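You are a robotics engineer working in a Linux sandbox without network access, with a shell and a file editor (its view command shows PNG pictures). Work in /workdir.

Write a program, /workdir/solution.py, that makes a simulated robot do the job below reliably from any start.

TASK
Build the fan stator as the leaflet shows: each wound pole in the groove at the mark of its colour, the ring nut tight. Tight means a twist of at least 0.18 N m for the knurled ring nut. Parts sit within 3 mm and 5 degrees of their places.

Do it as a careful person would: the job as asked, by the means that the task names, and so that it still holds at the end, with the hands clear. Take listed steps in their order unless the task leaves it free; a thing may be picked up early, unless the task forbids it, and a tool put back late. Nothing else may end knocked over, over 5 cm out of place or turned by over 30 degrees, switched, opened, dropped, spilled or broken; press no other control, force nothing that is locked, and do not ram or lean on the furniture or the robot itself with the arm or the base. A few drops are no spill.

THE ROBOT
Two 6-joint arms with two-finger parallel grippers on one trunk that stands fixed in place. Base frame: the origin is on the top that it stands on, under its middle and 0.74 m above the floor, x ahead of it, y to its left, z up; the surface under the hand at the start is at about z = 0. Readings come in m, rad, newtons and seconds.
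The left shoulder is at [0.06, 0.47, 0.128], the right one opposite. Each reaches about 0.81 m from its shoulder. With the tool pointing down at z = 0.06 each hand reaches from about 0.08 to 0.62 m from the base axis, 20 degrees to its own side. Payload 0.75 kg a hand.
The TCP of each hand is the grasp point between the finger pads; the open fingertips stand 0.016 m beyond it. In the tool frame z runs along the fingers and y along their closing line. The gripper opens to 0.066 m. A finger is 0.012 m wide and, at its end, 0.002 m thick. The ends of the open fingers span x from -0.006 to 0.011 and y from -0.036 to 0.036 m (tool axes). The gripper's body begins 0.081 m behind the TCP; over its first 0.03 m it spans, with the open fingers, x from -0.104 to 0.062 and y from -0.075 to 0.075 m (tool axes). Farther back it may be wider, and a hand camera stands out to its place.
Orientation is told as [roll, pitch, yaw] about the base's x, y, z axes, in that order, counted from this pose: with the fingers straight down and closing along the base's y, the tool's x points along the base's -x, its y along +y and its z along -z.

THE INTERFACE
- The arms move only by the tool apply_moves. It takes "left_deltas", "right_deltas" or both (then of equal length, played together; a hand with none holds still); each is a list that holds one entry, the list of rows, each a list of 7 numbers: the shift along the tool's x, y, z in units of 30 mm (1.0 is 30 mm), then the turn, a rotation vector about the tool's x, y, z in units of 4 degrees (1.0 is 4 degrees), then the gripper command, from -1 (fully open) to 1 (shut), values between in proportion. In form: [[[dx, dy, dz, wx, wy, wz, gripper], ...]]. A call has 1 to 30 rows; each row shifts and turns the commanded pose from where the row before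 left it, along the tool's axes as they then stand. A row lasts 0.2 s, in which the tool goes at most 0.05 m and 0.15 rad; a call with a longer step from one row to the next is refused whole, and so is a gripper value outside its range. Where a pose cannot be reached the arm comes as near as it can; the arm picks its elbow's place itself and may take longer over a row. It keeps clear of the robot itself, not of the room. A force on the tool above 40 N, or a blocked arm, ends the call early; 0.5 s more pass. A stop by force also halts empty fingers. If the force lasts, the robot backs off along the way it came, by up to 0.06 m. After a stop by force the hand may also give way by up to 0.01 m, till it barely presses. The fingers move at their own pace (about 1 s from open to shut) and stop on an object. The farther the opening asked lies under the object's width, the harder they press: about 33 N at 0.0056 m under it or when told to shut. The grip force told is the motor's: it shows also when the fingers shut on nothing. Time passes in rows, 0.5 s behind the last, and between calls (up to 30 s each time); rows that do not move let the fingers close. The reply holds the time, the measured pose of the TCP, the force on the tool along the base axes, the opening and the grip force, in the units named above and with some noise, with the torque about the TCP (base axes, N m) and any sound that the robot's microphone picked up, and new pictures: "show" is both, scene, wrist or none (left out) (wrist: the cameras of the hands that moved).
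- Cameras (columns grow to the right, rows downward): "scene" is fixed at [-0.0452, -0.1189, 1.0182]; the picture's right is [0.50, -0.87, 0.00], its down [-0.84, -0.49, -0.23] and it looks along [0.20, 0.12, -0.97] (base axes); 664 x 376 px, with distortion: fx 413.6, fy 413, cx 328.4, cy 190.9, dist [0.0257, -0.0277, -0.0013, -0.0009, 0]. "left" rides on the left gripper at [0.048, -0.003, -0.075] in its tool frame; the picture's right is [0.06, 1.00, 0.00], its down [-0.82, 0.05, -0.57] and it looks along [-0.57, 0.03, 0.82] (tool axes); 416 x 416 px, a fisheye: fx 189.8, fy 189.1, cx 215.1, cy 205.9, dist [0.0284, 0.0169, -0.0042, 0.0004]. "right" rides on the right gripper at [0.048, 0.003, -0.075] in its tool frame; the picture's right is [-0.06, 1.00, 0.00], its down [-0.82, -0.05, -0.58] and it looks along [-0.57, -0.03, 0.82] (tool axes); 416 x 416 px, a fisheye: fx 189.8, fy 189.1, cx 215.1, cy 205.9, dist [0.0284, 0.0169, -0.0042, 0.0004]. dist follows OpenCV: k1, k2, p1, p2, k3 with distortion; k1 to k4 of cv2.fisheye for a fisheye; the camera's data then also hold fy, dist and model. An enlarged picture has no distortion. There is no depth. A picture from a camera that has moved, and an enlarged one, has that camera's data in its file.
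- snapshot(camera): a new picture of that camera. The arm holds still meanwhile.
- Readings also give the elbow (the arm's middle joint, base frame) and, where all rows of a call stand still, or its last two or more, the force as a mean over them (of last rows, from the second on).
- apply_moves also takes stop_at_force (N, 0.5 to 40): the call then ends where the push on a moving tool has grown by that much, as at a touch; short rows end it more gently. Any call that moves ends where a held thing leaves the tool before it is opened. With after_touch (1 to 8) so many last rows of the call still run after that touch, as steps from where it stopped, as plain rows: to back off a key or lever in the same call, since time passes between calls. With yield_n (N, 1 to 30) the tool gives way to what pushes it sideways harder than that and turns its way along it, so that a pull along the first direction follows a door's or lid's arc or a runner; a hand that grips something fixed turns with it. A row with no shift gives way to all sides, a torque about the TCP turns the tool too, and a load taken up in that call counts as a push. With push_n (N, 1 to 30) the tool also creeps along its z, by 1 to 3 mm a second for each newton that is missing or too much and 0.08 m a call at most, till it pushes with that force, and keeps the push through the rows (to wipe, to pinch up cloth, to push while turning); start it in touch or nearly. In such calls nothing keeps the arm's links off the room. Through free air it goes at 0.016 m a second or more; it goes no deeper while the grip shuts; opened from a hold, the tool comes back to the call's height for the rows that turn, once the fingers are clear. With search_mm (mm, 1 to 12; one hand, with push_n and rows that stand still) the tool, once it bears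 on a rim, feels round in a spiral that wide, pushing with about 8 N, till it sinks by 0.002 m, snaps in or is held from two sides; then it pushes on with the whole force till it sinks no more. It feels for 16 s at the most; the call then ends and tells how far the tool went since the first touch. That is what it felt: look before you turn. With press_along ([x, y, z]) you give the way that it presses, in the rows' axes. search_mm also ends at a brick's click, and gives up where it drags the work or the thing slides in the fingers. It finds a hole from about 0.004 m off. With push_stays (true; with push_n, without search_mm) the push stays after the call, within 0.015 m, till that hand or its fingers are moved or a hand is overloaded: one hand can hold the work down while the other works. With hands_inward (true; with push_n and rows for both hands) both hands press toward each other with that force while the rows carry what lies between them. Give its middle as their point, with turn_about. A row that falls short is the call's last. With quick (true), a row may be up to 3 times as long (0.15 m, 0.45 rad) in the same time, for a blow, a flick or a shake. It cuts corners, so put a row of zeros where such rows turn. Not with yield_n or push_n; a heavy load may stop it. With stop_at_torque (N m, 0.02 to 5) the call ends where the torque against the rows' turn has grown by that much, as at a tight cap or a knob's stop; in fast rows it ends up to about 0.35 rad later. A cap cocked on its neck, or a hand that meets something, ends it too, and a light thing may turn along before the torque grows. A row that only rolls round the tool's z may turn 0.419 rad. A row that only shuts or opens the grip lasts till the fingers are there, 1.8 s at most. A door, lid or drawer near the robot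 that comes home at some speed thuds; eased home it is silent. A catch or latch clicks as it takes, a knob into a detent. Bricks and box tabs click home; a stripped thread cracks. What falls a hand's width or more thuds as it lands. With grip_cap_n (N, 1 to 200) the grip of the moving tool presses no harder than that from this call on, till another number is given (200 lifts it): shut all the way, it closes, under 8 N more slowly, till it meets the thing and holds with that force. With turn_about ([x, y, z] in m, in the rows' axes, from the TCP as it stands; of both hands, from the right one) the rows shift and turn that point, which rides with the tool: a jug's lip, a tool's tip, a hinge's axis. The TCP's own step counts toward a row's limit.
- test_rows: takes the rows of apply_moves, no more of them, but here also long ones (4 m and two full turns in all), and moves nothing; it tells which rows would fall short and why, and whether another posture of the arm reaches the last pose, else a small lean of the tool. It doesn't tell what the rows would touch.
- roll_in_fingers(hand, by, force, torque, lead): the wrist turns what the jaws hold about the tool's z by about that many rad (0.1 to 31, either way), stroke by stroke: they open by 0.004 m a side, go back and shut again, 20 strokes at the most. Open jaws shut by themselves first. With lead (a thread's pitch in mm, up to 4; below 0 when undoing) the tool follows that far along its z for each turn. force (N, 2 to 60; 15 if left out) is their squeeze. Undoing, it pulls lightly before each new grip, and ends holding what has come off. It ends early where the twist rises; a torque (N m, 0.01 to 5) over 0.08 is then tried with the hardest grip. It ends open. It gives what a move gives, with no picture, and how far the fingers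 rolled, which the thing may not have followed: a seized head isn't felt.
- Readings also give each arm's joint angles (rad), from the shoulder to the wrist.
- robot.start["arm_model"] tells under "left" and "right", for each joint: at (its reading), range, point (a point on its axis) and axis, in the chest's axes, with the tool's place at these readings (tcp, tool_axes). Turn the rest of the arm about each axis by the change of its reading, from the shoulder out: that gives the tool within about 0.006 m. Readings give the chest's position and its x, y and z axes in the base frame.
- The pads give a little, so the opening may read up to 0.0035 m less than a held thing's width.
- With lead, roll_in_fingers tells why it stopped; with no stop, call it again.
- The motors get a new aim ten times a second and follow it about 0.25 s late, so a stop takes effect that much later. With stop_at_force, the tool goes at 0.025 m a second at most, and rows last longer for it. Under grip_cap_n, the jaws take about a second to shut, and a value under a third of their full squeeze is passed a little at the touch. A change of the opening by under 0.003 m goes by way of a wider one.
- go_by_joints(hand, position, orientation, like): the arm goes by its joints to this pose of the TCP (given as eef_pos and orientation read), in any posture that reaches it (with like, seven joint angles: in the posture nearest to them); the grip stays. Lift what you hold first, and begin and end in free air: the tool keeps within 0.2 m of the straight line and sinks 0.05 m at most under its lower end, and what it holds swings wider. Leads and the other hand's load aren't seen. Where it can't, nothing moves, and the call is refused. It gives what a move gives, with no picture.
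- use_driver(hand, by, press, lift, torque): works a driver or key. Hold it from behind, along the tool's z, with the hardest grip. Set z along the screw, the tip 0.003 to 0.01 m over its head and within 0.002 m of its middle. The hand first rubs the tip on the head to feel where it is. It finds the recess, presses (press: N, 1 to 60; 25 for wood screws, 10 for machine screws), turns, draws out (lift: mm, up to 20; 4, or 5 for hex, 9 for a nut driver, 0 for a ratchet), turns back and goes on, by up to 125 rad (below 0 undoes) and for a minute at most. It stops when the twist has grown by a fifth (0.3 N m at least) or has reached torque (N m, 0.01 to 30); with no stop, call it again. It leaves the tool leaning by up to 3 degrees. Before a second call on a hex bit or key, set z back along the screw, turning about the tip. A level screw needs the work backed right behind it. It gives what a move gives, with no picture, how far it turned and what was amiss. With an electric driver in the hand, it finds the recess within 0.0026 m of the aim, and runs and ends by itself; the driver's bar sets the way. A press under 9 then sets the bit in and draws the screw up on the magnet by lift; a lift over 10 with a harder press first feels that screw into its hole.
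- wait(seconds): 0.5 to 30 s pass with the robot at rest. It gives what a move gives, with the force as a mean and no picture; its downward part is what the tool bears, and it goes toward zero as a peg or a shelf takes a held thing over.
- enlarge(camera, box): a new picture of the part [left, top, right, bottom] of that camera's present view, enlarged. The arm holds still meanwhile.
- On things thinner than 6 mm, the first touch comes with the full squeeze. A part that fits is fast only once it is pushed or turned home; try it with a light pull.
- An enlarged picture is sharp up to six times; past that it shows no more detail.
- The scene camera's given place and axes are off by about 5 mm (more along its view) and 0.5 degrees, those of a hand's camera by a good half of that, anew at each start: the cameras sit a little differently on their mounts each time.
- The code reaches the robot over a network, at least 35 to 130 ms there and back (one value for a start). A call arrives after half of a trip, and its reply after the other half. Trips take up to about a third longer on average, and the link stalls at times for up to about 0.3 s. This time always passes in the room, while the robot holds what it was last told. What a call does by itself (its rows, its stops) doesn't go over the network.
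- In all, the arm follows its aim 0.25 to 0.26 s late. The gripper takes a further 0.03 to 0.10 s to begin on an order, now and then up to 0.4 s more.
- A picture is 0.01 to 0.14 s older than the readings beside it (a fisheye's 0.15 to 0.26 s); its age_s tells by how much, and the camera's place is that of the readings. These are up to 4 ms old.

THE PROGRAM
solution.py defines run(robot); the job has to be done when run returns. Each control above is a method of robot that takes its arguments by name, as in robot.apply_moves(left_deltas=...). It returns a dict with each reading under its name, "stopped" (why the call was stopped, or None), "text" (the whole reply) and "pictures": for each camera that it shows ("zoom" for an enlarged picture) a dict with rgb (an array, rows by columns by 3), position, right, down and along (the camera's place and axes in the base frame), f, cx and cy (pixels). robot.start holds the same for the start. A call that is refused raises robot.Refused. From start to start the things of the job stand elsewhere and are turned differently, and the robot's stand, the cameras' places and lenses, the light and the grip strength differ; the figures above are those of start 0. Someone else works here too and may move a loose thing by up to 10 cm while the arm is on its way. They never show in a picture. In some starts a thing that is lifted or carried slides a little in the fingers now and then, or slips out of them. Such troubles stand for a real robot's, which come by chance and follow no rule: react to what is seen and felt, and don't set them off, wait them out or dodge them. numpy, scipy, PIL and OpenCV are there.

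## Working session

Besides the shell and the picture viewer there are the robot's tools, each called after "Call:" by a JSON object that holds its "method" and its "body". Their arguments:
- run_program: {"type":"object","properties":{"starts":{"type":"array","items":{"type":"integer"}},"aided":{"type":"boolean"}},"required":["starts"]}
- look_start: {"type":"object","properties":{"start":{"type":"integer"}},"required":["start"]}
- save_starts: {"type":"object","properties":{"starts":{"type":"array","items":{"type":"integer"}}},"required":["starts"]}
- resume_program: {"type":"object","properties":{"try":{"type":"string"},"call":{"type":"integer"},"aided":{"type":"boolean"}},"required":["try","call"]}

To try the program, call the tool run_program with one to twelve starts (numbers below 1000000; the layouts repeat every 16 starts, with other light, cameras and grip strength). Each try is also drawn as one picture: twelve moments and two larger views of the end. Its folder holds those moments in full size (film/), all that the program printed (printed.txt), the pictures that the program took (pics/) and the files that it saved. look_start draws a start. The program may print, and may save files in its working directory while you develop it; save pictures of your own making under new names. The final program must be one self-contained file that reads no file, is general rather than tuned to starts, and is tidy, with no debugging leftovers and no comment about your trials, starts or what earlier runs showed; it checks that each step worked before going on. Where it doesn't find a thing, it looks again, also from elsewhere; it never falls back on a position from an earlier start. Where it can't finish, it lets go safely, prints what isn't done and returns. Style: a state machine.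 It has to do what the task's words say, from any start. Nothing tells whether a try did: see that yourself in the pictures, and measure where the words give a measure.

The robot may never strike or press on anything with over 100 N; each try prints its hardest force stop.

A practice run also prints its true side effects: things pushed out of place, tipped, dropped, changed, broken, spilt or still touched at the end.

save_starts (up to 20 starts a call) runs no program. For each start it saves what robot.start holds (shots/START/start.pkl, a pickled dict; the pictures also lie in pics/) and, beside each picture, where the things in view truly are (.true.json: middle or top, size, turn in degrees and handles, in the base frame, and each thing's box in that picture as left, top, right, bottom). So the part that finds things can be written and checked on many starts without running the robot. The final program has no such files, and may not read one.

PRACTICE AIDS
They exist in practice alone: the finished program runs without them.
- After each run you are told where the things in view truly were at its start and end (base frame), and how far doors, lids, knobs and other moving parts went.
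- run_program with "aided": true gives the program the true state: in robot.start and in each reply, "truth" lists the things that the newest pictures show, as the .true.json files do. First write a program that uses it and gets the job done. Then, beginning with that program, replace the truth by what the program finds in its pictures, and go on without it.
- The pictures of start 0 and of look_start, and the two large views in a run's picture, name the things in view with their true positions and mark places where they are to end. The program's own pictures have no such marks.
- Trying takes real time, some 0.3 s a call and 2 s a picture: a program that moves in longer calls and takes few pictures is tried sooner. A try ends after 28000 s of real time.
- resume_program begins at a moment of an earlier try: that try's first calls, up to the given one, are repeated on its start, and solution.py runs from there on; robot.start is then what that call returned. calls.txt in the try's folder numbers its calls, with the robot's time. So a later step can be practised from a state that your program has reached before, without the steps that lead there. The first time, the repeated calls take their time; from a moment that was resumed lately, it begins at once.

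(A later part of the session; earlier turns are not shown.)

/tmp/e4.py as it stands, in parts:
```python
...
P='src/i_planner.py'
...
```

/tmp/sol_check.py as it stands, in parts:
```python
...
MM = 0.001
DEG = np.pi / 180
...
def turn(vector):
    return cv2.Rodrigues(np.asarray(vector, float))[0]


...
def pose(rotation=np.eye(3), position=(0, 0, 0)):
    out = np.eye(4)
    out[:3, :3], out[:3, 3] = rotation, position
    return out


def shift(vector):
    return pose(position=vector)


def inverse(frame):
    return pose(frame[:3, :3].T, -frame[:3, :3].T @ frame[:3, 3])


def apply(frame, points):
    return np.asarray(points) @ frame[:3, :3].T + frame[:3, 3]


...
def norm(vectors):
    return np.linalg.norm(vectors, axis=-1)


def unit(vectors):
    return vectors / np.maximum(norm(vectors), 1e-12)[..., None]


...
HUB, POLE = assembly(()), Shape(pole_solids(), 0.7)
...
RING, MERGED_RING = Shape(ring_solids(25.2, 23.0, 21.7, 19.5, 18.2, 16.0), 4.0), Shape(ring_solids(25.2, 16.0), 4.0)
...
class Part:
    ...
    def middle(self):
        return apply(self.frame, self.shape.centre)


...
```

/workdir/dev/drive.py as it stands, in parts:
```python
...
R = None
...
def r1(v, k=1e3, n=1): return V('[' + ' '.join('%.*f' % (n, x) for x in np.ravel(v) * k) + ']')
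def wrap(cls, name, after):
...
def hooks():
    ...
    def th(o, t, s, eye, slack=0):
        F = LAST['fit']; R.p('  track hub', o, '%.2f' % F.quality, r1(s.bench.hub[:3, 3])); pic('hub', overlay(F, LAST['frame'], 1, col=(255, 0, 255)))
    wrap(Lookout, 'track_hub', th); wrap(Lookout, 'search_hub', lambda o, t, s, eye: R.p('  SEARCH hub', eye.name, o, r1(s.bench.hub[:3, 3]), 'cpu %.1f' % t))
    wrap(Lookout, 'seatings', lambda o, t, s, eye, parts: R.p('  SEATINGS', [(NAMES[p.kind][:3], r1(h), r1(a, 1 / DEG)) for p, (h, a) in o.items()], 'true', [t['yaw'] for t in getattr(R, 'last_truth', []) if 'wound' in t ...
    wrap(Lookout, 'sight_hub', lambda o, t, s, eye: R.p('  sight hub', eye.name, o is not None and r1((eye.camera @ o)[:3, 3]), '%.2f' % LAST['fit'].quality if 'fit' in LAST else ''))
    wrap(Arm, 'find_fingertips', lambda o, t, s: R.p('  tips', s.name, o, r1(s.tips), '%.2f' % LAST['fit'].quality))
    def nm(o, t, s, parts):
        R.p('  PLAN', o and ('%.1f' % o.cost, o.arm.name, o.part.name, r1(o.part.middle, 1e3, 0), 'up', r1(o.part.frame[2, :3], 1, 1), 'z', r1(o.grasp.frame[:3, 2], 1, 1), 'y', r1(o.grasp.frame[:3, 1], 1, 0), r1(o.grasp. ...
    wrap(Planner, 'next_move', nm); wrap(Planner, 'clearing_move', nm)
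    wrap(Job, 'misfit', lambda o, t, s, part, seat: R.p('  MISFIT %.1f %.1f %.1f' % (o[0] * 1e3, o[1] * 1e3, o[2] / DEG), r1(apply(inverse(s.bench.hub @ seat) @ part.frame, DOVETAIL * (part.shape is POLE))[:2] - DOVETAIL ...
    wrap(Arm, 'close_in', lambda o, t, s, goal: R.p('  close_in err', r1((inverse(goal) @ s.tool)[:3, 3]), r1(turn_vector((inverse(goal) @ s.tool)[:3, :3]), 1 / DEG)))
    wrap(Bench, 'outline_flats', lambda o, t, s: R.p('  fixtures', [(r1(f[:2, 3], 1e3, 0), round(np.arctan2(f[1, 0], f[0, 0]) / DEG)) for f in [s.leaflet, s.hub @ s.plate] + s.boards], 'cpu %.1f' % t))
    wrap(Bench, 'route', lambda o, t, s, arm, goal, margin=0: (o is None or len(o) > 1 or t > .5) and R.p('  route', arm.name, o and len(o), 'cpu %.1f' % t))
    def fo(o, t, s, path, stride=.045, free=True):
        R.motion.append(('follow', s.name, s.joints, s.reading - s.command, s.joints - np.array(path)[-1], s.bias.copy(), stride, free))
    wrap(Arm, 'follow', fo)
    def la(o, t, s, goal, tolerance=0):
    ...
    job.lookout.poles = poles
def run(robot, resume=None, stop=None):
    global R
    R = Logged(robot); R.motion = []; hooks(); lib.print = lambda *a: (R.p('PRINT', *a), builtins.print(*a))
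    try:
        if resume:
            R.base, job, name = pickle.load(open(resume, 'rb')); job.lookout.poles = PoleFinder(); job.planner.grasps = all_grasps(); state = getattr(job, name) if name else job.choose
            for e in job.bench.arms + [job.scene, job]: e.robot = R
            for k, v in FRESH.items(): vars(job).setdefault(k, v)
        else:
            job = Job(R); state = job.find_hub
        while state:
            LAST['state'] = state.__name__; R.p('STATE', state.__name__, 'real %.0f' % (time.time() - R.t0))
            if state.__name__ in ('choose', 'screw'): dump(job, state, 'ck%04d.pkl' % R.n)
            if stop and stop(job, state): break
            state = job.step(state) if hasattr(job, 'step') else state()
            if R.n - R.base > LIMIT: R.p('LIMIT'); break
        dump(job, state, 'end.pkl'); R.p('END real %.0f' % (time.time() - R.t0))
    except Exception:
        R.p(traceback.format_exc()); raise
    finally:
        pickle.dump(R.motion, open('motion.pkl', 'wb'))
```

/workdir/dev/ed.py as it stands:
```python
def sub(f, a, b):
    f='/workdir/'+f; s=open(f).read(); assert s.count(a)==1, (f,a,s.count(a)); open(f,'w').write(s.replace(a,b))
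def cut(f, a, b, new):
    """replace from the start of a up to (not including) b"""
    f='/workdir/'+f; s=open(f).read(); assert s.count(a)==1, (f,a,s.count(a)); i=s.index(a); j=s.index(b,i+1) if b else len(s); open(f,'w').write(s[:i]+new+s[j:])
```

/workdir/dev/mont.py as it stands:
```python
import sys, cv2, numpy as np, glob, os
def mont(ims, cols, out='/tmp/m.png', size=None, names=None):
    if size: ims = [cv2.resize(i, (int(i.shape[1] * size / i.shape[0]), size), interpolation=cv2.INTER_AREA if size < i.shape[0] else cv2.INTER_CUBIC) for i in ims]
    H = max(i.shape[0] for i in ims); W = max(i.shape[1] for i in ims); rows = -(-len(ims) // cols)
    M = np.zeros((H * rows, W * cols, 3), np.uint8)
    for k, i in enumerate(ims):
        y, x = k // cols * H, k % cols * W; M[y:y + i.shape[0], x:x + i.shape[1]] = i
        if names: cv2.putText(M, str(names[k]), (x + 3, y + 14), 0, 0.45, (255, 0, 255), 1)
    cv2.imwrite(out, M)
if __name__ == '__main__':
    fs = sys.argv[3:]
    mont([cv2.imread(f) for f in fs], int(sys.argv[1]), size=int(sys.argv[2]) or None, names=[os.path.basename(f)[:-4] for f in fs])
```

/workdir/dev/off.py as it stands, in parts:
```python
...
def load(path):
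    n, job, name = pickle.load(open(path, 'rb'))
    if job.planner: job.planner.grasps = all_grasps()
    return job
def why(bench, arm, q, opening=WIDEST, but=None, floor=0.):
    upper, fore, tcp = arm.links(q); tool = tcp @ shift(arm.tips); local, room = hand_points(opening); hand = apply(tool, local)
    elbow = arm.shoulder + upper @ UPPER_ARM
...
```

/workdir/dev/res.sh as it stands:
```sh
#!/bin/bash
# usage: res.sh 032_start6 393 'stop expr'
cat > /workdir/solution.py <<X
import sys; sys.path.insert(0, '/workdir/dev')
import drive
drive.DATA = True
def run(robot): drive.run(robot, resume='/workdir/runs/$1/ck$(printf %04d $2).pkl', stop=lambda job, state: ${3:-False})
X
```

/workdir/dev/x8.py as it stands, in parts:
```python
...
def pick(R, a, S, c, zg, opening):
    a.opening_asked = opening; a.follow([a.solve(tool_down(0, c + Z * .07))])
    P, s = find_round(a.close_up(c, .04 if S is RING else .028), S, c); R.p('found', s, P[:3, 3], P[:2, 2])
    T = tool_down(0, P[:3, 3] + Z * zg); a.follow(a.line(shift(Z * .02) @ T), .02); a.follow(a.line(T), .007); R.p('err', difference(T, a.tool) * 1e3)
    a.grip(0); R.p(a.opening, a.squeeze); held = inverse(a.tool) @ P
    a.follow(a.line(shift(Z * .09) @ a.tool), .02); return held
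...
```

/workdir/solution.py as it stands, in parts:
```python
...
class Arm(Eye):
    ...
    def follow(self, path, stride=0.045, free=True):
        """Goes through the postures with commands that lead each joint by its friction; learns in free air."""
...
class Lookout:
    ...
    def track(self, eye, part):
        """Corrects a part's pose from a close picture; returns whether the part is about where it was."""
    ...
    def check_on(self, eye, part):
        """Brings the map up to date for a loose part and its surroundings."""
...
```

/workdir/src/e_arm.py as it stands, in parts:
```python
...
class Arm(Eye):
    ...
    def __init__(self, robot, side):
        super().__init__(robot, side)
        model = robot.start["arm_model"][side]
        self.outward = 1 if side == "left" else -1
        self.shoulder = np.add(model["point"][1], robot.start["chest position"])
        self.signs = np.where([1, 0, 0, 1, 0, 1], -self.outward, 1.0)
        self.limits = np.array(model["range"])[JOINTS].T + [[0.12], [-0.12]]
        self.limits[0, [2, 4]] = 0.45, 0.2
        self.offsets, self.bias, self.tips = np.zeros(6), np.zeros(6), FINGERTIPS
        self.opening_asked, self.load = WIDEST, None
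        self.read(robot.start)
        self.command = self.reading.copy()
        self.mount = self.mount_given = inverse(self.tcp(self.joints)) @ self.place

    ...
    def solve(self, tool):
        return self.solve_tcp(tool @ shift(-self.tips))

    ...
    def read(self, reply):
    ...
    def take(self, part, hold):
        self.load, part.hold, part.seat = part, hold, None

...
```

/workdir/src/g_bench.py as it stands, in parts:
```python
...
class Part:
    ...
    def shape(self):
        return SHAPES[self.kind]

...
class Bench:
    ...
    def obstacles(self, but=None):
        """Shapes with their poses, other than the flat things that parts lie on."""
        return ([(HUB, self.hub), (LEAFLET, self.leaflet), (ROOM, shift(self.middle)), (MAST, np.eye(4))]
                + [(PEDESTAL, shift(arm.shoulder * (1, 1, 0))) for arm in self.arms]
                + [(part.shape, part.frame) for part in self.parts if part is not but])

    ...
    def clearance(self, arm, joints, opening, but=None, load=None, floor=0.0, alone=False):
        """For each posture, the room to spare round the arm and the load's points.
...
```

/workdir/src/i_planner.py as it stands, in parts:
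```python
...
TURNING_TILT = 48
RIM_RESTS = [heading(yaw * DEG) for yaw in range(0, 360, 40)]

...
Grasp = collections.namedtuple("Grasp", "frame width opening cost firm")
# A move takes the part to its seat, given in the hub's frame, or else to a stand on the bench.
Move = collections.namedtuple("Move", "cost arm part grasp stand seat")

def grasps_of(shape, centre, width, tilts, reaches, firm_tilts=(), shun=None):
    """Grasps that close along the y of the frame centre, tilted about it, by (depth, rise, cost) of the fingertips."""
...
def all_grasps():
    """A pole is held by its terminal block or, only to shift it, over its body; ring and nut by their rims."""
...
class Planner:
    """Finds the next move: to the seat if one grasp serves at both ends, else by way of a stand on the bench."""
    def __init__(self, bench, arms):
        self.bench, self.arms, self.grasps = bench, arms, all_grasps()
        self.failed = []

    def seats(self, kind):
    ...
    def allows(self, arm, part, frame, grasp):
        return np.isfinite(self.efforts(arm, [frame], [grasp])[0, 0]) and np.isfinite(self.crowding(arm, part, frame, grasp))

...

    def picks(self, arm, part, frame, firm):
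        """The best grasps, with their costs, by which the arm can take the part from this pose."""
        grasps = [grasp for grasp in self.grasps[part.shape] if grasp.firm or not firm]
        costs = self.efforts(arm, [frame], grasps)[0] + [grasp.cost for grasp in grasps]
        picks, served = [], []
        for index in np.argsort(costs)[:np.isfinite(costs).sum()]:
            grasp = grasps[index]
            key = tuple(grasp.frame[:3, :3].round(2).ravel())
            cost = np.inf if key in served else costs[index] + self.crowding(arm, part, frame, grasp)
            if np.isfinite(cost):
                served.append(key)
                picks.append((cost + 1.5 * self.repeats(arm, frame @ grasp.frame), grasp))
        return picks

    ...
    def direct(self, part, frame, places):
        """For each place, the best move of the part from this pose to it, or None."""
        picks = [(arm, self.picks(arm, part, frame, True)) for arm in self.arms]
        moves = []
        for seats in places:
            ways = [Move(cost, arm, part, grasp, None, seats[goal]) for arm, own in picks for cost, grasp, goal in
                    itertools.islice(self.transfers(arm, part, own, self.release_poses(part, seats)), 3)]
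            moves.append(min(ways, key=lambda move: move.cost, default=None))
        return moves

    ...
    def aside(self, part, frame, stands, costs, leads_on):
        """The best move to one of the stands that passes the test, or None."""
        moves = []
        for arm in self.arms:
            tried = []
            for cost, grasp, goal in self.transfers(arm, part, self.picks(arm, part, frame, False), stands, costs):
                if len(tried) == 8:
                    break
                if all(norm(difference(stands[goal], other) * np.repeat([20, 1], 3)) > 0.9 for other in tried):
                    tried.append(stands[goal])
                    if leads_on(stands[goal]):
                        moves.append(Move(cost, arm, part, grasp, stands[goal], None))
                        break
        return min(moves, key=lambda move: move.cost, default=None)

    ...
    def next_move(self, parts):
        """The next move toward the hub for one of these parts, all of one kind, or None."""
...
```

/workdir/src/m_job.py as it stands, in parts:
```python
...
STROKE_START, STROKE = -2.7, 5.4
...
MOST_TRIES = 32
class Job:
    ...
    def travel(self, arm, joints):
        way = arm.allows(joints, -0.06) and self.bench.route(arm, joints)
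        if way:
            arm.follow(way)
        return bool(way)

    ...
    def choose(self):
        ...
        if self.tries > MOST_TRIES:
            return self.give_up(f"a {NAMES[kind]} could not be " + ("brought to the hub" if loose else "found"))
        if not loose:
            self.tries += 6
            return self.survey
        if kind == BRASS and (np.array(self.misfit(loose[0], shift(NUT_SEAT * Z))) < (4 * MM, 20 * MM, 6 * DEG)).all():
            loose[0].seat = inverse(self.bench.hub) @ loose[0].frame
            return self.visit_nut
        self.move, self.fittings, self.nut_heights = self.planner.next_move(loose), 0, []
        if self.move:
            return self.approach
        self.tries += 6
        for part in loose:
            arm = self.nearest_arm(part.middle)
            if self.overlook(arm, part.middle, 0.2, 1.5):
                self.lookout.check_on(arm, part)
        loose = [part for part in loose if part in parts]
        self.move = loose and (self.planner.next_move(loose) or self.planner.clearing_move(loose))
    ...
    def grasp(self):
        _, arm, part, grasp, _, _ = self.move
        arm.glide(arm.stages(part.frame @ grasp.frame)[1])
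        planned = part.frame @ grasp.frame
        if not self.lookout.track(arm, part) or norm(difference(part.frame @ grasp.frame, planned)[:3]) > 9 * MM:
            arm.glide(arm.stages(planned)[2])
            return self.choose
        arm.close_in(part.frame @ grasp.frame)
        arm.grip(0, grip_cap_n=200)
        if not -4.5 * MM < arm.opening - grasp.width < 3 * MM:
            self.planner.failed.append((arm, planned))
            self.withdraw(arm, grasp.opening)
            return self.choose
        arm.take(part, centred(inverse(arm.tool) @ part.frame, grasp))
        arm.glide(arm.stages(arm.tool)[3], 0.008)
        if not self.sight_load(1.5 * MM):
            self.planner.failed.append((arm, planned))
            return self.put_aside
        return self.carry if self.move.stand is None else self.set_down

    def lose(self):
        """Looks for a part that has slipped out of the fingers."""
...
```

```bash
cd /workdir; cat dev/lib.py dev/harness.py | head -80; cat > dev/t_rake.py <<'E'
from off import *
for ck in ('037_start29/ck0411','037_start30/ck0269'):
    job = load('/workdir/runs/%s.pkl' % ck); b = job.bench; arm = job.arms[0]
    print(ck, arm.name, 'offsets', arm.offsets.round(3), 'tips', arm.tips.round(4), 'limits', arm.limits.round(2).tolist())
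    print(' boards', [(f[:2,3].round(3), round(np.arctan2(f[1,0],f[0,0])/DEG)) for f in b.boards], 'hub', b.hub[:3,3].round(3), 'leaflet', b.leaflet[:3,3].round(3))
    for p in b.parts:
        if p.seat is None: print('  ', p.name, p.middle.round(3), 'R %.3f' % norm((p.middle-arm.shoulder)[:2]), 'up', p.frame[2,:3].round(2), 'seen', round(p.seen_from,2))
E
cd dev; python t_rake.py
```

```text
import glob, pickle, sys, os, time
for _f in sorted(glob.glob('/workdir/src/[a-y]_*.py')):
    exec(compile(open(_f).read(), _f, 'exec'))
sys.path.insert(0, '/workdir/dev')
from mont import mont
np.set_printoptions(suppress=True, linewidth=200, precision=2)
def overlay(fit, frame, k=1.5, im=None, col=(255, 255, 0), crop=False):
    if im is None: im = cv2.resize((255 * (fit.view.rgb.clip(0, 255) / 255) ** 0.8).astype(np.uint8)[:, :, ::-1], None, fx=k, fy=k, interpolation=cv2.INTER_CUBIC)
    U = fit.edges(frame)[1]
    for u in U:
        x, y = np.round((u + .5) * k - .5).astype(int); im[y:y + 1 + (k > 1.4), x:x + 1 + (k > 1.4)] = col
    if crop and len(U):
        c = ((U.min(0) + U.max(0)) / 2 * k); r = (U.max(0) - U.min(0)).max() * k / 2 + 12
        im = cv2.getRectSubPix(im, (int(2 * r), int(2 * r)), tuple(np.round(c) + .5 * (1 - int(2 * r) % 2)))
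    return im
"""dev only: logs calls, pickles checkpoints"""
import pickle, time, cv2, numpy as np
class Logged:
    def __init__(s, robot, base=0):
        s.r = robot; s.start = robot.start; s.Refused = robot.Refused; s.log = []; s.f = open('log.txt', 'w'); s.base = base; s.t = robot.start.get('t', 0); s.truth = {}; s.t0 = time.time(); s.note(robot.start)
    def note(s, r):
        if r.get('truth'): s.last_truth = r['truth']
        for t in r.get('truth') or []: s.truth[(t['name'], tuple(t['centre']))] = t
    def p(s, *a): print('[%d t%.0f]' % (s.n, s.t), *a, file=s.f, flush=True)
    @property
    def n(s): return s.base + len(s.log)
    def __getattr__(s, name):
        if name.startswith('_') or name in ('r', 'last_truth'): raise AttributeError(name)
        def call(**k):
            t = time.time(); r = getattr(s.r, name)(**k); s.t = r.get('t', s.t); s.note(r)
            s.log.append((name, k, r, time.time() - t)); return r
        return call
    def save(s): pickle.dump((s.start, s.log), open('log.pkl', 'wb'))
def save_view(view, name): cv2.imwrite(name + '.png', (255 * (view.rgb.clip(0, 255) / 255) ** 0.8).astype(np.uint8)[:, :, ::-1])
037_start29/ck0411 right offsets [ 0.   -0.01 -0.    0.03 -0.01  0.03] tips [ 0.   -0.    0.02] limits [[-2.93, -1.7, 0.45, -2.93, 0.2, -2.93], [2.93, 1.1, 2.99, 2.93, 2.08, 2.93]]
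 boards [(array([ 0.28, -0.29]), 96), (array([0.28, 0.19]), 98)] hub [ 0.27 -0.06  0.  ] leaflet [ 0.43 -0.04  0.  ]
   connection ring [ 0.33 -0.24  0.01] R 0.354 up [-0. -0.  1.] seen 0.3
   ring nut [ 0.35 -0.39  0.01] R 0.306 up [-0.06  0.47  0.88] seen 0.3
   blue pole [0.3  0.32 0.02] R 0.823 up [ 0.01 -0.02  1.  ] seen 0.25
037_start30/ck0269 right offsets [ 0.   -0.   -0.   -0.02  0.01  0.  ] tips [ 0.   -0.    0.02] limits [[-2.93, -1.7, 0.45, -2.93, 0.2, -2.93], [2.93, 1.1, 2.99, 2.93, 2.08, 2.93]]
 boards [(array([ 0.22, -0.28]), 90), (array([0.24, 0.15]), 82)] hub [ 0.22 -0.06  0.  ] leaflet [ 0.39 -0.05  0.  ]
   yellow pole [0.09 0.32 0.02] R 0.788 up [-0.02  0.    1.  ] seen 0.39
   blue pole [0.38 0.31 0.02] R 0.846 up [0.01 0.01 1.  ] seen 0.35
   blue pole [ 0.09 -0.28  0.02] R 0.194 up [-1.   -0.06 -0.  ] seen 0.28
   connection ring [ 0.25 -0.23  0.01] R 0.302 up [0. 0. 1.] seen 0.34
   ring nut [ 0.26 -0.31  0.02] R 0.256 up [-0. -0.  1.] seen 0.19
   blue pole [0.03 0.18 0.02] R 0.653 up [0.02 0.02 1.  ] seen 0.39
```

```bash
cd /workdir; cat > /tmp/e1.py <<'E'
import sys; sys.path.insert(0,'/workdir/dev')
from ed import *
sub('src/e_arm.py', "        self.limits[0, [2, 4]] = 0.45, 0.2\n", "        self.limits[0, [2, 4]], self.limits[1, 1] = (0.36, 0.2), model[\"range\"][1][1]\n")
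sub('src/g_bench.py', "for part in self.parts if part is not but])", "for part in self.parts if part is not but and part.hold is None])")
sub('src/i_planner.py', '''# A move takes the part to its seat, given in the hub's frame, or else to a stand on the bench.
''', '''# A move takes the part to its seat, given in the hub's frame, or to a stand on the bench; with neither, it serves as a rake.
''')
sub('src/i_planner.py', '''        self.failed = []
''', '''        self.pinches = grasps_of(RING, pose(turn(X * 90 * DEG), RING.centre), 10 * MM, range(0, 360, 15), [(-20, 0, 0)])
        self.failed = []
''')
sub('src/i_planner.py', '''    def picks(self, arm, part, frame, firm):
        """The best grasps, with their costs, by which the arm can take the part from this pose."""
        grasps = [grasp for grasp in self.grasps[part.shape] if grasp.firm or not firm]
''', '''    def picks(self, arm, part, frame, grasps=None):
        """The best grasps, of these or of all, by which the arm can take the part from this pose, with their costs."""
        grasps = grasps or self.grasps[part.shape]
''')
sub('src/i_planner.py', '''        picks = [(arm, self.picks(arm, part, frame, True)) for arm in self.arms]
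''', '''        firm = [grasp for grasp in self.grasps[part.shape] if grasp.firm]
        picks = [(arm, self.picks(arm, part, frame, firm)) for arm in self.arms]
''')
sub('src/i_planner.py', "self.picks(arm, part, frame, False)", "self.picks(arm, part, frame)")
s=open('/workdir/src/i_planner.py').read()
s+='''
    def out_of_reach(self):
        """The loose parts that lie too far off for any grasp."""
        return [part for part in self.bench.parts if part.seat is None and part.shape is not RING
                and all(norm(part.middle - arm.shoulder) > 0.7 and not self.picks(arm, part, part.frame) for arm in self.arms)]

    def raking_move(self, arm):
        """A move that pinches the ring by its faces, so that it lengthens the hand, or stands it on its rim for that."""
        ring = next((part for part in self.bench.parts if part.shape is RING and part.seat is None), None)
        if ring is None:
            return None
        for cost, grasp in sorted(self.picks(arm, ring, ring.frame, self.pinches), key=lambda pick: pick[0]):
            return Move(cost, arm, ring, grasp, None, None)
        stands, costs = self.stands(ring, RIM_RESTS)
        return self.aside(ring, ring.frame, stands, costs, lambda stand: self.picks(arm, ring, stand, self.pinches))

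    def stroke(self, arm, part):
        """Tool frames in which the held ring comes down on a far part, draws it in and rises again; or None.

        The ring slopes down over the part's crest as steeply, and laps over it as far, as the arm's length allows.
        """
        outward, corners = unit((part.middle - arm.shoulder) * (1, 1, 0)), apply(part.frame, part.shape.corners)
        top = corners[corners[:, 2] > corners[:, 2].max() - 3 * MM]
        crest = top.mean(0) + outward * ((top - top.mean(0)) @ outward).max()
        load, rim = apply(arm.load.hold, RING.corners[::4]), apply(arm.load.hold, RING.centre) + 27 * MM * Z
        way = np.array([shift((up * Z - inward * outward) * MM) for inward, up in ((0, 40), (0, -5), (25, -5), (50, -5), (50, 40))])
        choices = itertools.product(np.arange(18, -15, -2), np.arange(50, 17, -3), (1, -1))
        for lap, slope, side in sorted(choices, key=lambda choice: -choice[0] - 0.3 * choice[1]):
            along = np.cos(slope * DEG) * outward - np.sin(slope * DEG) * Z
            across = side * np.cross(outward, Z)
            touch = pose(np.c_[across, np.cross(along, across), along], crest)
            frames = way @ touch @ shift(lap * MM * Z - side * 5 * MM * Y - rim)
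            joints = arm.solve(frames)
            if arm.allows(joints).all() and self.bench.clearance(arm, joints, arm.opening, part, load, -4 * MM).min() > 0:
                return frames
        return None
'''
open('/workdir/src/i_planner.py','w').write(s)
sub('dev/drive.py', "job.planner.grasps = all_grasps();", "job.planner.grasps = all_grasps(); refresh(job);")
sub('dev/drive.py', "def run(robot, resume=None, stop=None):", """def refresh(job):
    job.planner.pinches = Planner(job.bench, job.arms).pinches
    for a in job.bench.arms: a.limits[0, 2], a.limits[1, 1] = 0.36, 1.22173
def run(robot, resume=None, stop=None):""")
sub('dev/off.py', "    if job.planner: job.planner.grasps = all_grasps()\n", """    if job.planner:
        job.planner.grasps = all_grasps(); job.planner.pinches = Planner(job.bench, job.arms).pinches
    for a in job.bench.arms: a.limits[0, 2], a.limits[1, 1] = 0.36, 1.22173
""")
E
python /tmp/e1.py; cat > dev/t_rake.py <<'E'
from off import *
np.set_printoptions(precision=3)
for ck in ('037_start29/ck0411','037_start30/ck0269'):
    job = load('/workdir/runs/%s.pkl' % ck); b = job.bench; arm = job.arms[0]; P = job.planner
    t=time.time(); far = P.out_of_reach(); print(ck, [p.name for p in far], time.time()-t, len(P.pinches))
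    t=time.time(); m = P.raking_move(arm); ring = m.part
    print(' move1', m.cost, 'z', m.grasp.frame[:3,2], 'stand', apply(m.stand, RING.centre), m.stand[:3,2], time.time()-t)
    ring.frame = m.stand
    m = P.raking_move(arm); print(' move2', m.cost, (ring.frame@m.grasp.frame)[:3,2:].T, m.stand)
    arm.take(ring, inverse(m.grasp.frame)); arm.opening = 0.009
    for p in far:
        t=time.time(); fr = P.stroke(arm, p)
        if fr is None: print('  none', p.name); continue
        tip = apply(fr[1]@ring.hold, RING.corners); R = norm((tip-arm.shoulder)[:,:2]); k=np.argmin(tip[:,2])
        c = apply(p.frame, POLE.corners); top = c[c[:,2]>c[:,2].max()-.003]; Rt = norm((top-arm.shoulder)[:,:2])
        print('  ', p.name, 'slope %.0f'%(np.arcsin(-fr[1][2,2])/DEG), 'x', fr[1][:3,0], 'tip R %.3f z %.3f'%(R[k], tip[k,2]), 'top R %.3f..%.3f z %.3f'%(Rt.min(),Rt.max(),top[:,2].max()), '%.1fs'%(time.time()-t))
        print(arm.solve(fr))
E
cd dev; python t_rake.py
```

```text
037_start29/ck0411 ['blue pole'] 0.0015587806701660156 96
 move1 3.598099189976308 z [-0.129  0.732 -0.669] stand [ 0.319 -0.232  0.035] [-0.985 -0.174  0.   ] 1.3052778244018555
 move2 0.045692612968006065 [[-0.03   0.171 -0.985]
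 [ 0.319 -0.236  0.055]] None
  none blue pole
037_start30/ck0269 ['yellow pole', 'blue pole'] 0.004104137420654297 96
 move1 3.5579164807952153 z [-0.129  0.732 -0.669] stand [ 0.246 -0.213  0.035] [-0.94   0.342  0.   ] 1.092477560043335
 move2 0.045692612968006065 [[ 0.059  0.163 -0.985]
 [ 0.245 -0.216  0.055]] None
   yellow pole slope 35 x [ 1.    -0.031  0.   ] tip R 0.807 z 0.030 top R 0.775..0.792 z 0.046 0.0s
[[ 1.533  1.105  0.399  0.008  0.677 -1.58 ]
 [ 1.533  1.109  0.542  0.01   0.531 -1.582]
 [ 1.533  0.943  0.868  0.014  0.37  -1.587]
 [ 1.533  0.832  1.084  0.02   0.266 -1.594]
 [ 1.533  0.776  1.033  0.014  0.372 -1.588]]
  none blue pole
```

```bash
cd /workdir; cat > dev/t_rake2.py <<'E'
from off import *
np.set_printoptions(precision=3)
for ck in ('037_start29/ck0411','037_start30/ck0269'):
    job = load('/workdir/runs/%s.pkl' % ck); b = job.bench; arm = job.arms[0]; P = job.planner
    part = P.out_of_reach()[-1]
    ring = next(p for p in b.parts if p.shape is RING)
    arm.take(ring, inverse(P.pinches[0].frame)); arm.opening = 0.009
    outward, corners = unit((part.middle - arm.shoulder) * (1, 1, 0)), apply(part.frame, part.shape.corners)
    top = corners[corners[:, 2] > corners[:, 2].max() - 3 * MM]
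    crest = top.mean(0) + outward * ((top - top.mean(0)) @ outward).max()
    print(ck, 'crest', crest, norm((crest-arm.shoulder)[:2]), 'near', norm((top-arm.shoulder)[:,:2]).min())
    load_, rim = apply(arm.load.hold, RING.corners[::4]), apply(arm.load.hold, RING.centre) + 27 * MM * Z
    way = np.array([shift((up * Z - inward * outward) * MM) for inward, up in ((0, 40), (0, -5), (25, -5), (50, -5), (50, 40))])
    for lap in (6,2,-2,-6,-10,-14):
      for slope in (17,20,23,26,29):
        side=1
        along = np.cos(slope * DEG) * outward - np.sin(slope * DEG) * Z
        across = side * np.cross(outward, Z)
        touch = pose(np.c_[across, np.cross(along, across), along], crest)
        frames = way @ touch @ shift(lap * MM * Z - side * 5 * MM * Y - rim)
        q = arm.solve(frames)
        if np.isfinite(q[1]).all():
            print(lap, slope, 'J2', q[:,1], 'J3', q[:,2], 'J5', q[:,4], 'clear', np.array([b.clearance(arm, x[None], arm.opening, part, load_, -4 * MM)[0] if np.isfinite(x).all() else np.nan for x in q])*1e3)
E
cd dev; python t_rake2.py
```

```text
037_start29/ck0411 crest [0.297 0.331 0.042] 0.8356796106380247 near 0.818822986156229
6 17 J2 [1.102 1.172 1.032 0.932 0.852] J3 [0.629 0.643 0.927 1.131 1.124] J5 [0.137 0.055 0.093 0.196 0.11 ] clear [37.095 -3.047 -3.047 -3.047 37.376]
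6 20 J2 [1.127 1.186 1.03  0.925 0.85 ] J3 [0.537 0.571 0.885 1.098 1.083] J5 [0.256 0.164 0.016 0.104 0.021] clear [37.086  4.901  4.901  4.901 37.043]
6 23 J2 [1.186 1.22  1.035 0.922 0.853] J3 [0.378 0.46  0.831 1.057 1.033] J5 [0.408 0.293 0.107 0.017 0.088] clear [37.145 12.907 12.907 12.907 37.04 ]
2 17 J2 [1.073 1.143 1.013 0.916 0.836] J3 [0.683 0.697 0.962 1.159 1.151] J5 [0.112 0.032 0.108 0.208 0.121] clear [37.891 -1.878 -1.878 -1.878 37.143]
2 20 J2 [1.092 1.153 1.01  0.908 0.833] J3 [0.602 0.633 0.921 1.126 1.11 ] J5 [0.227 0.135 0.019 0.116 0.029] clear [37.034  6.269  6.269  6.269 37.243]
2 23 J2 [1.133 1.178 1.014 0.905 0.836] J3 [0.478 0.54  0.868 1.085 1.06 ] J5 [0.361 0.255 0.091 0.024 0.078] clear [38.347 14.47  14.47  14.47  37.53 ]
2 26 J2 [  nan 1.237 1.026 0.908 0.845] J3 [  nan 0.38  0.801 1.035 1.   ] J5 [  nan 0.408 0.198 0.083 0.18 ] clear [   nan 22.703 22.703 22.703 37.121]
-2 17 J2 [1.046 1.117 0.994 0.901 0.82 ] J3 [0.732 0.746 0.995 1.186 1.178] J5 [0.09  0.016 0.123 0.22  0.132] clear [37.544 -0.708 -0.708 -0.708 37.208]
-2 20 J2 [1.062 1.124 0.991 0.892 0.817] J3 [0.657 0.687 0.955 1.154 1.137] J5 [0.201 0.111 0.03  0.127 0.038] clear [37.165  7.637  7.637  7.637 37.295]
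-2 23 J2 [1.094 1.143 0.993 0.889 0.819] J3 [0.551 0.604 0.904 1.113 1.087] J5 [0.328 0.226 0.077 0.033 0.068] clear [37.019 16.033 16.033 16.033 37.149]
-2 26 J2 [1.167 1.184 1.004 0.891 0.827] J3 [0.363 0.479 0.839 1.062 1.028] J5 [0.494 0.362 0.182 0.073 0.17 ] clear [37.729 24.456 24.456 24.456 37.025]
-6 17 J2 [1.022 1.093 0.976 0.885 0.805] J3 [0.777 0.791 1.027 1.212 1.203] J5 [0.07  0.022 0.137 0.231 0.142] clear [37.411  0.461  0.461  0.461 37.502]
-6 20 J2 [1.034 1.097 0.972 0.876 0.801] J3 [0.707 0.735 0.988 1.18  1.163] J5 [0.179 0.089 0.043 0.138 0.047] clear [37.146  9.005  9.005  9.005 37.238]
-6 23 J2 [1.061 1.113 0.974 0.872 0.802] J3 [0.611 0.659 0.938 1.139 1.114] J5 [0.301 0.201 0.063 0.043 0.059] clear [37.251 17.596 17.596 17.596 37.316]
-6 26 J2 [1.113 1.145 0.983 0.874 0.81 ] J3 [0.465 0.552 0.874 1.09  1.055] J5 [0.447 0.328 0.168 0.063 0.161] clear [37.641 26.21  26.21  26.21  37.103]
-6 29 J2 [  nan 1.22  1.002 0.882 0.824] J3 [  nan 0.36  0.795 1.03  0.984] J5 [  nan 0.497 0.281 0.166 0.269] clear [   nan 34.043 33.179 33.179 37.148]
-10 17 J2 [0.999 1.07  0.959 0.871 0.79 ] J3 [0.819 0.832 1.058 1.238 1.229] J5 [0.052 0.038 0.15  0.242 0.152] clear [37.447  1.631  1.631  1.631 37.158]
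-10 20 J2 [1.009 1.073 0.954 0.861 0.785] J3 [0.752 0.78  1.019 1.206 1.188] J5 [0.159 0.069 0.056 0.148 0.056] clear [37.018 10.373 10.373 10.373 37.165]
-10 23 J2 [1.031 1.085 0.955 0.856 0.786] J3 [0.664 0.709 0.97  1.165 1.139] J5 [0.278 0.179 0.05  0.052 0.05 ] clear [37.001 19.159 19.159 19.159 37.478]
-10 26 J2 [1.074 1.112 0.963 0.858 0.793] J3 [0.537 0.612 0.908 1.116 1.081] J5 [0.414 0.301 0.154 0.054 0.152] clear [37.729 27.963 27.963 27.963 37.087]
-10 29 J2 [1.195 1.165 0.98  0.865 0.807] J3 [0.254 0.463 0.831 1.056 1.011] J5 [0.629 0.449 0.266 0.157 0.26 ] clear [37.851 35.118 35.118 35.118 38.246]
-14 17 J2 [0.977 1.049 0.942 0.856 0.775] J3 [0.858 0.872 1.088 1.263 1.253] J5 [0.036 0.055 0.163 0.252 0.162] clear [38.136  2.8    2.8    2.8   37.328]
-14 20 J2 [0.985 1.05  0.936 0.846 0.77 ] J3 [0.794 0.821 1.05  1.231 1.213] J5 [0.141 0.051 0.068 0.158 0.065] clear [37.006 11.741 11.741 11.741 37.126]
-14 23 J2 [1.005 1.06  0.936 0.841 0.77 ] J3 [0.711 0.754 1.001 1.191 1.164] J5 [0.257 0.159 0.038 0.061 0.042] clear [37.148 20.722 20.722 20.722 37.012]
-14 26 J2 [1.04  1.083 0.943 0.841 0.776] J3 [0.597 0.664 0.94  1.141 1.106] J5 [0.388 0.278 0.142 0.045 0.144] clear [37.256 29.717 29.717 29.717 37.009]
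-14 29 J2 [1.114 1.126 0.959 0.848 0.789] J3 [0.408 0.536 0.865 1.082 1.037] J5 [0.555 0.416 0.253 0.148 0.251] clear [37.757 37.058 37.058 37.058 37.266]
037_start30/ck0269 crest [0.387 0.319 0.044] 0.8540869405476248 near 0.840401393173828
-2 17 J2 [1.223 1.278 1.081 0.968 0.892] J3 [0.374 0.414 0.813 1.043 1.033] J5 [0.27  0.176 0.028 0.144 0.058] clear [19.56   1.195  1.195  1.195 37.045]
-6 17 J2 [1.168 1.229 1.059 0.951 0.874] J3 [0.481 0.509 0.853 1.074 1.063] J5 [0.219 0.129 0.046 0.157 0.07 ] clear [21.501  2.365  2.365  2.365 37.352]
-6 20 J2 [1.25  1.269 1.061 0.945 0.874] J3 [0.273 0.385 0.803 1.036 1.016] J5 [0.397 0.267 0.056 0.062 0.031] clear [23.448  6.362 10.909 10.909 37.341]
-10 17 J2 [1.128 1.191 1.039 0.934 0.857] J3 [0.558 0.582 0.891 1.103 1.092] J5 [0.182 0.095 0.063 0.17  0.082] clear [23.442  3.534  3.534  3.534 23.287]
-10 20 J2 [1.17  1.215 1.039 0.928 0.856] J3 [0.428 0.488 0.843 1.066 1.045] J5 [0.322 0.217 0.039 0.074 0.019] clear [25.439  8.352 12.277 12.277 24.052]
-10 23 J2 [  nan 1.293 1.048 0.928 0.862] J3 [  nan 0.286 0.779 1.019 0.989] J5 [  nan 0.392 0.145 0.027 0.122] clear [   nan 10.156 19.937 21.062 23.977]
-14 17 J2 [1.094 1.159 1.019 0.918 0.841] J3 [0.621 0.643 0.928 1.131 1.12 ] J5 [0.153 0.066 0.079 0.182 0.093] clear [25.382  4.704  4.704  4.704 26.134]
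-14 20 J2 [1.124 1.176 1.018 0.911 0.839] J3 [0.515 0.563 0.881 1.095 1.074] J5 [0.281 0.181 0.023 0.086 0.01 ] clear [27.429 10.342 13.645 13.645 27.022]
-14 23 J2 [1.211 1.218 1.025 0.91  0.844] J3 [0.298 0.433 0.82  1.048 1.018] J5 [0.464 0.322 0.128 0.016 0.111] clear [29.277 12.19  21.972 22.625 27.062]
```

```bash
cd /workdir; cat > /tmp/e2.py <<'E'
import sys; sys.path.insert(0,'/workdir/dev')
from ed import *
sub('src/e_arm.py', "(0.36, 0.2), model", "(0.36, 0.14), model")
sub('src/i_planner.py', "[(-20, 0, 0)]", "[(-21, 0, 0)]")
sub('src/i_planner.py', '''RIM_RESTS = [''', '''# A stroke of the rake: how far (mm) it has come in toward the arm, and how high it is over the part's crest.
RAKING = np.array([(3, 30), (0, -5), (15, -6), (30, -9), (50, -10), (55, 45)])
RIM_RESTS = [''')
cut('src/i_planner.py', "        way = np.array([shift((up * Z", None, '''        way = np.array([pose(turn(np.cross(Z, outward) * 0.3 * inward * DEG), crest + (up * Z - inward * outward) * MM)
                        for inward, up in RAKING])
        choices = sorted(itertools.product(np.arange(-15, 19), np.arange(15, 50), (1, -1)), key=lambda c: -c[0] - 0.3 * c[1])
        level = pose(np.c_[np.cross(outward, Z), -Z, outward])
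        strokes = way @ np.array([level @ pose(turn(-X * slope * DEG) @ np.diag([side, side, 1]))
                                  @ shift((lap * Z - side * 5 * Y) * MM - rim) for lap, slope, side in choices])[:, None]
        joints = arm.solve(strokes)
        for index in np.flatnonzero(arm.allows(joints - arm.offsets).all(1))[:600:3]:
            if self.bench.clearance(arm, joints[index], arm.opening, part, load, -4 * MM).min() > 0:
                return strokes[index]
        return None
''')
sub('dev/drive.py', "a.limits[0, 2], a.limits[1, 1] = 0.36, 1.22173", "a.limits[0, 2], a.limits[0, 4], a.limits[1, 1] = 0.36, 0.14, 1.22173")
sub('dev/off.py', "a.limits[0, 2], a.limits[1, 1] = 0.36, 1.22173", "a.limits[0, 2], a.limits[0, 4], a.limits[1, 1] = 0.36, 0.14, 1.22173")
E
python /tmp/e2.py; cd dev; python t_rake.py
```

```text
037_start29/ck0411 ['blue pole'] 0.0014417171478271484 96
 move1 3.598099189976308 z [-0.129  0.732 -0.669] stand [ 0.319 -0.232  0.035] [ 0.643 -0.766  0.   ] 1.3134400844573975
 move2 0.045692612968006065 [[-0.133 -0.112 -0.985]
 [ 0.322 -0.23   0.056]] None
   blue pole slope 19 x [ 0.957 -0.29   0.   ] tip R 0.846 z 0.034 top R 0.819..0.836 z 0.043 0.1s
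[[ 1.292  1.145  0.541 -0.065  0.233 -1.502]
 [ 1.292  1.215  0.53  -0.096  0.158 -1.471]
 [ 1.293  1.125  0.652 -0.073  0.204 -1.493]
 [ 1.293  1.063  0.726 -0.054  0.271 -1.511]
 [ 1.293  0.999  0.779 -0.036  0.386 -1.528]
 [ 1.293  0.941  0.689 -0.025  0.56  -1.54 ]]
037_start30/ck0269 ['yellow pole', 'blue pole'] 0.003865480422973633 96
 move1 3.5579164807952153 z [-0.129  0.732 -0.669] stand [ 0.246 -0.213  0.035] [-0.94   0.342  0.   ] 1.123250961303711
 move2 0.045692612968006065 [[ 0.059  0.163 -0.985]
 [ 0.245 -0.216  0.056]] None
   yellow pole slope 33 x [ 1.    -0.031  0.   ] tip R 0.807 z 0.030 top R 0.775..0.792 z 0.046 0.1s
[[ 1.533  1.031  0.59   0.01   0.542 -1.582]
 [ 1.533  1.067  0.647  0.012  0.433 -1.585]
 [ 1.533  1.027  0.677  0.01   0.521 -1.583]
 [ 1.533  1.     0.69   0.008  0.613 -1.581]
 [ 1.533  0.978  0.677  0.006  0.754 -1.58 ]
 [ 1.533  0.988  0.461  0.005  0.986 -1.578]]
   blue pole slope 18 x [ 0.927 -0.375  0.   ] tip R 0.847 z 0.041 top R 0.840..0.854 z 0.045 0.1s
[[ 1.179  1.147  0.525  0.031  0.228 -1.604]
 [ 1.179  1.216  0.518  0.047  0.151 -1.62 ]
 [ 1.179  1.124  0.64   0.035  0.2   -1.608]
 [ 1.179  1.062  0.71   0.025  0.271 -1.599]
 [ 1.179  1.     0.754  0.017  0.394 -1.59 ]
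 [ 1.179  0.951  0.645  0.012  0.578 -1.585]]
```

```bash
cd /workdir; cat > /tmp/e3.py <<'E'
import sys; sys.path.insert(0,'/workdir/dev')
from ed import *
sub('src/i_planner.py', '''    def raking_move(self, arm):
        """A move that pinches the ring by its faces, so that it lengthens the hand, or stands it on its rim for that."""
        ring = next((part for part in self.bench.parts if part.shape is RING and part.seat is None), None)
        if ring is None:
            return None
''', '''    def raking_move(self, parts):
        """If one of the parts is out of reach: a move that pinches the ring by its faces, or stands it on its rim for that."""
        ring = next((part for part in self.bench.parts if part.shape is RING and part.seat is None), None)
        far = [part for part in self.out_of_reach() if part in parts]
        if not ring or not far:
            return None
        arm = min(self.arms, key=lambda arm: norm(arm.shoulder - far[0].middle))
''')
sub('src/m_job.py', '''        self.move, self.fittings, self.nut_heights = self.planner.next_move(loose), 0, []
''', '''        self.fittings, self.nut_heights = 0, []
        self.move = self.planner.next_move(loose) or self.planner.raking_move(loose)
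''')
sub('src/m_job.py', '''        return self.carry if self.move.stand is None else self.set_down

''', '''        return self.carry if self.move.seat is not None else self.set_down if self.move.stand is not None else self.rake

    def rake(self):
        """Draws in, with the held ring, a part that no hand reaches; puts the ring down when none is left."""
        arm = self.move.arm
        for part in self.planner.out_of_reach():
            stroke = self.planner.stroke(arm, part)
            if self.tries < MOST_TRIES - 12 and stroke is not None and self.travel(arm, arm.solve(stroke[0])):
                self.tries += 1
                stroke = self.planner.stroke(arm, part) if self.lookout.track(arm, part) else None
                if stroke is not None:
                    arm.follow(arm.solve(stroke), 0.004, free=False)
                self.lookout.check_on(arm, part)
                return self.rake if arm.opening > 1 * MM else self.lose
        return self.put_aside

''')
sub('dev/drive.py', "wrap(Planner, 'clearing_move', nm)", """wrap(Planner, 'clearing_move', nm); wrap(Planner, 'raking_move', nm)
    def st(o, t, s, arm, part):
        if o is None: return R.p('  STROKE none', part.name)
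        tip = apply(o[1] @ arm.load.hold, RING.corners); k = np.argmin(tip[:, 2]); c = apply(part.frame, part.shape.corners); top = c[c[:, 2] > c[:, 2].max() - .003]; Rt = norm((top - arm.shoulder)[:, :2])
        R.p('  STROKE', part.name, 'slope %.0f' % (np.arcsin(-o[1][2, 2]) / DEG), 'tip R %.3f z %.3f' % (norm((tip[k] - arm.shoulder)[:2]), tip[k, 2]), 'top R %.3f..%.3f z %.3f' % (Rt.min(), Rt.max(), top[:, 2].max()), r1(arm.solve(o[1]), 1, 2))
    wrap(Planner, 'stroke', st)""")
sub('dev/drive.py', "if state.__name__ in ('choose', 'screw')", "if state.__name__ in ('choose', 'screw', 'rake')")
E
python /tmp/e3.py; dev/res.sh 037_start29 411 "sum(p.seat is not None for p in job.bench.parts) > 9 or drive.R.n > 640"; cat solution.py
```

```text
import sys; sys.path.insert(0, '/workdir/dev')
import drive
drive.DATA = True
def run(robot): drive.run(robot, resume='/workdir/runs/037_start29/ck0411.pkl', stop=lambda job, state: sum(p.seat is not None for p in job.bench.parts) > 9 or drive.R.n > 640)
```

Call:
{"method": "resume_program", "body": {"try": "037_start29", "call": 411, "aided": true}}

```text
start 29: the program ran to its end; ended at 682 s after 44 calls; force stops 0; side effects: none; picture: runs/046_start29/film.png
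truly, at the start (base frame, m): red wound pole middle [0.345, 0.172, 0.031], turned -105.0 degrees; yellow wound pole middle [0.195, 0.26, 0.031], turned -30.0 degrees; blue wound pole middle [0.271, -0.336, 0.031], turned -6.0 degrees; red wound pole middle [0.176, 0.079, 0.012], turned -65.0 degrees; yellow wound pole middle [0.1, -0.325, 0.023], turned -131.0 degrees; blue wound pole middle [0.3, 0.315, 0.023], turned 124.0 degrees; red wound pole middle [0.201, -0.231, 0.031], turned 54.0 degrees; yellow wound pole middle [0.344, 0.102, 0.031], turned -84.0 degrees; blue wound pole middle [0.121, 0.141, 0.023], turned -129.0 degrees; connection ring middle [0.327, -0.243, 0.013], turned -19.0 degrees; knurled ring nut middle [0.355, -0.396, 0.012], turned 92.0 degrees; ring board middle [0.28, -0.298, 0.004], turned -84.0 degrees; pole board middle [0.288, 0.179, 0.004], turned -83.0 degrees; stator hub stand middle [0.27, -0.06, 0.034], turned -90.0 degrees; varnish tin middle [0.64, 0.47, 0.06], turned -78.0 degrees; stator leaflet middle [0.529, -0.047, 0.133], turned -92.0 degrees
truly, at the end (base frame, m): red wound pole middle [0.29, -0.026, 0.041], turned 60.0 degrees; yellow wound pole middle [0.307, -0.074, 0.041], turned -20.0 degrees; blue wound pole middle [0.307, -0.047, 0.041], turned 20.0 degrees; red wound pole middle [0.231, -0.06, 0.041], turned 180.0 degrees; yellow wound pole middle [0.263, -0.021, 0.041], turned 100.0 degrees; blue wound pole middle [0.3, 0.315, 0.023], turned 124.0 degrees; red wound pole middle [0.29, -0.094, 0.041], turned -60.0 degrees; yellow wound pole middle [0.24, -0.085, 0.041], turned -140.0 degrees; blue wound pole middle [0.263, -0.099, 0.041], turned -100.0 degrees; connection ring middle [0.303, 0.342,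 0.027], turned -35.0 degrees; knurled ring nut middle [0.355, -0.396, 0.012], turned 92.0 degrees; ring board middle [0.28, -0.298, 0.004], turned -84.0 degrees; pole board middle [0.288, 0.179, 0.004], turned -83.0 degrees; flux tin middle [0.59, -0.64, 0.018], turned -78.0 degrees; grease tin middle [0.66, -0.56, 0.03], turned -78.0 degrees; stator hub stand middle [0.27, -0.06, 0.034], turned -90.0 degrees
An arm was held up: stopped in row 16 (right hand): the held thing left the tool; the commanded pose is now the measured one
The connection ring has slipped out of the fingers.
Not done, because a blue pole could not be brought to the hub. Still to fit: blue pole, connection ring, ring nut - the nut is not tight.
```

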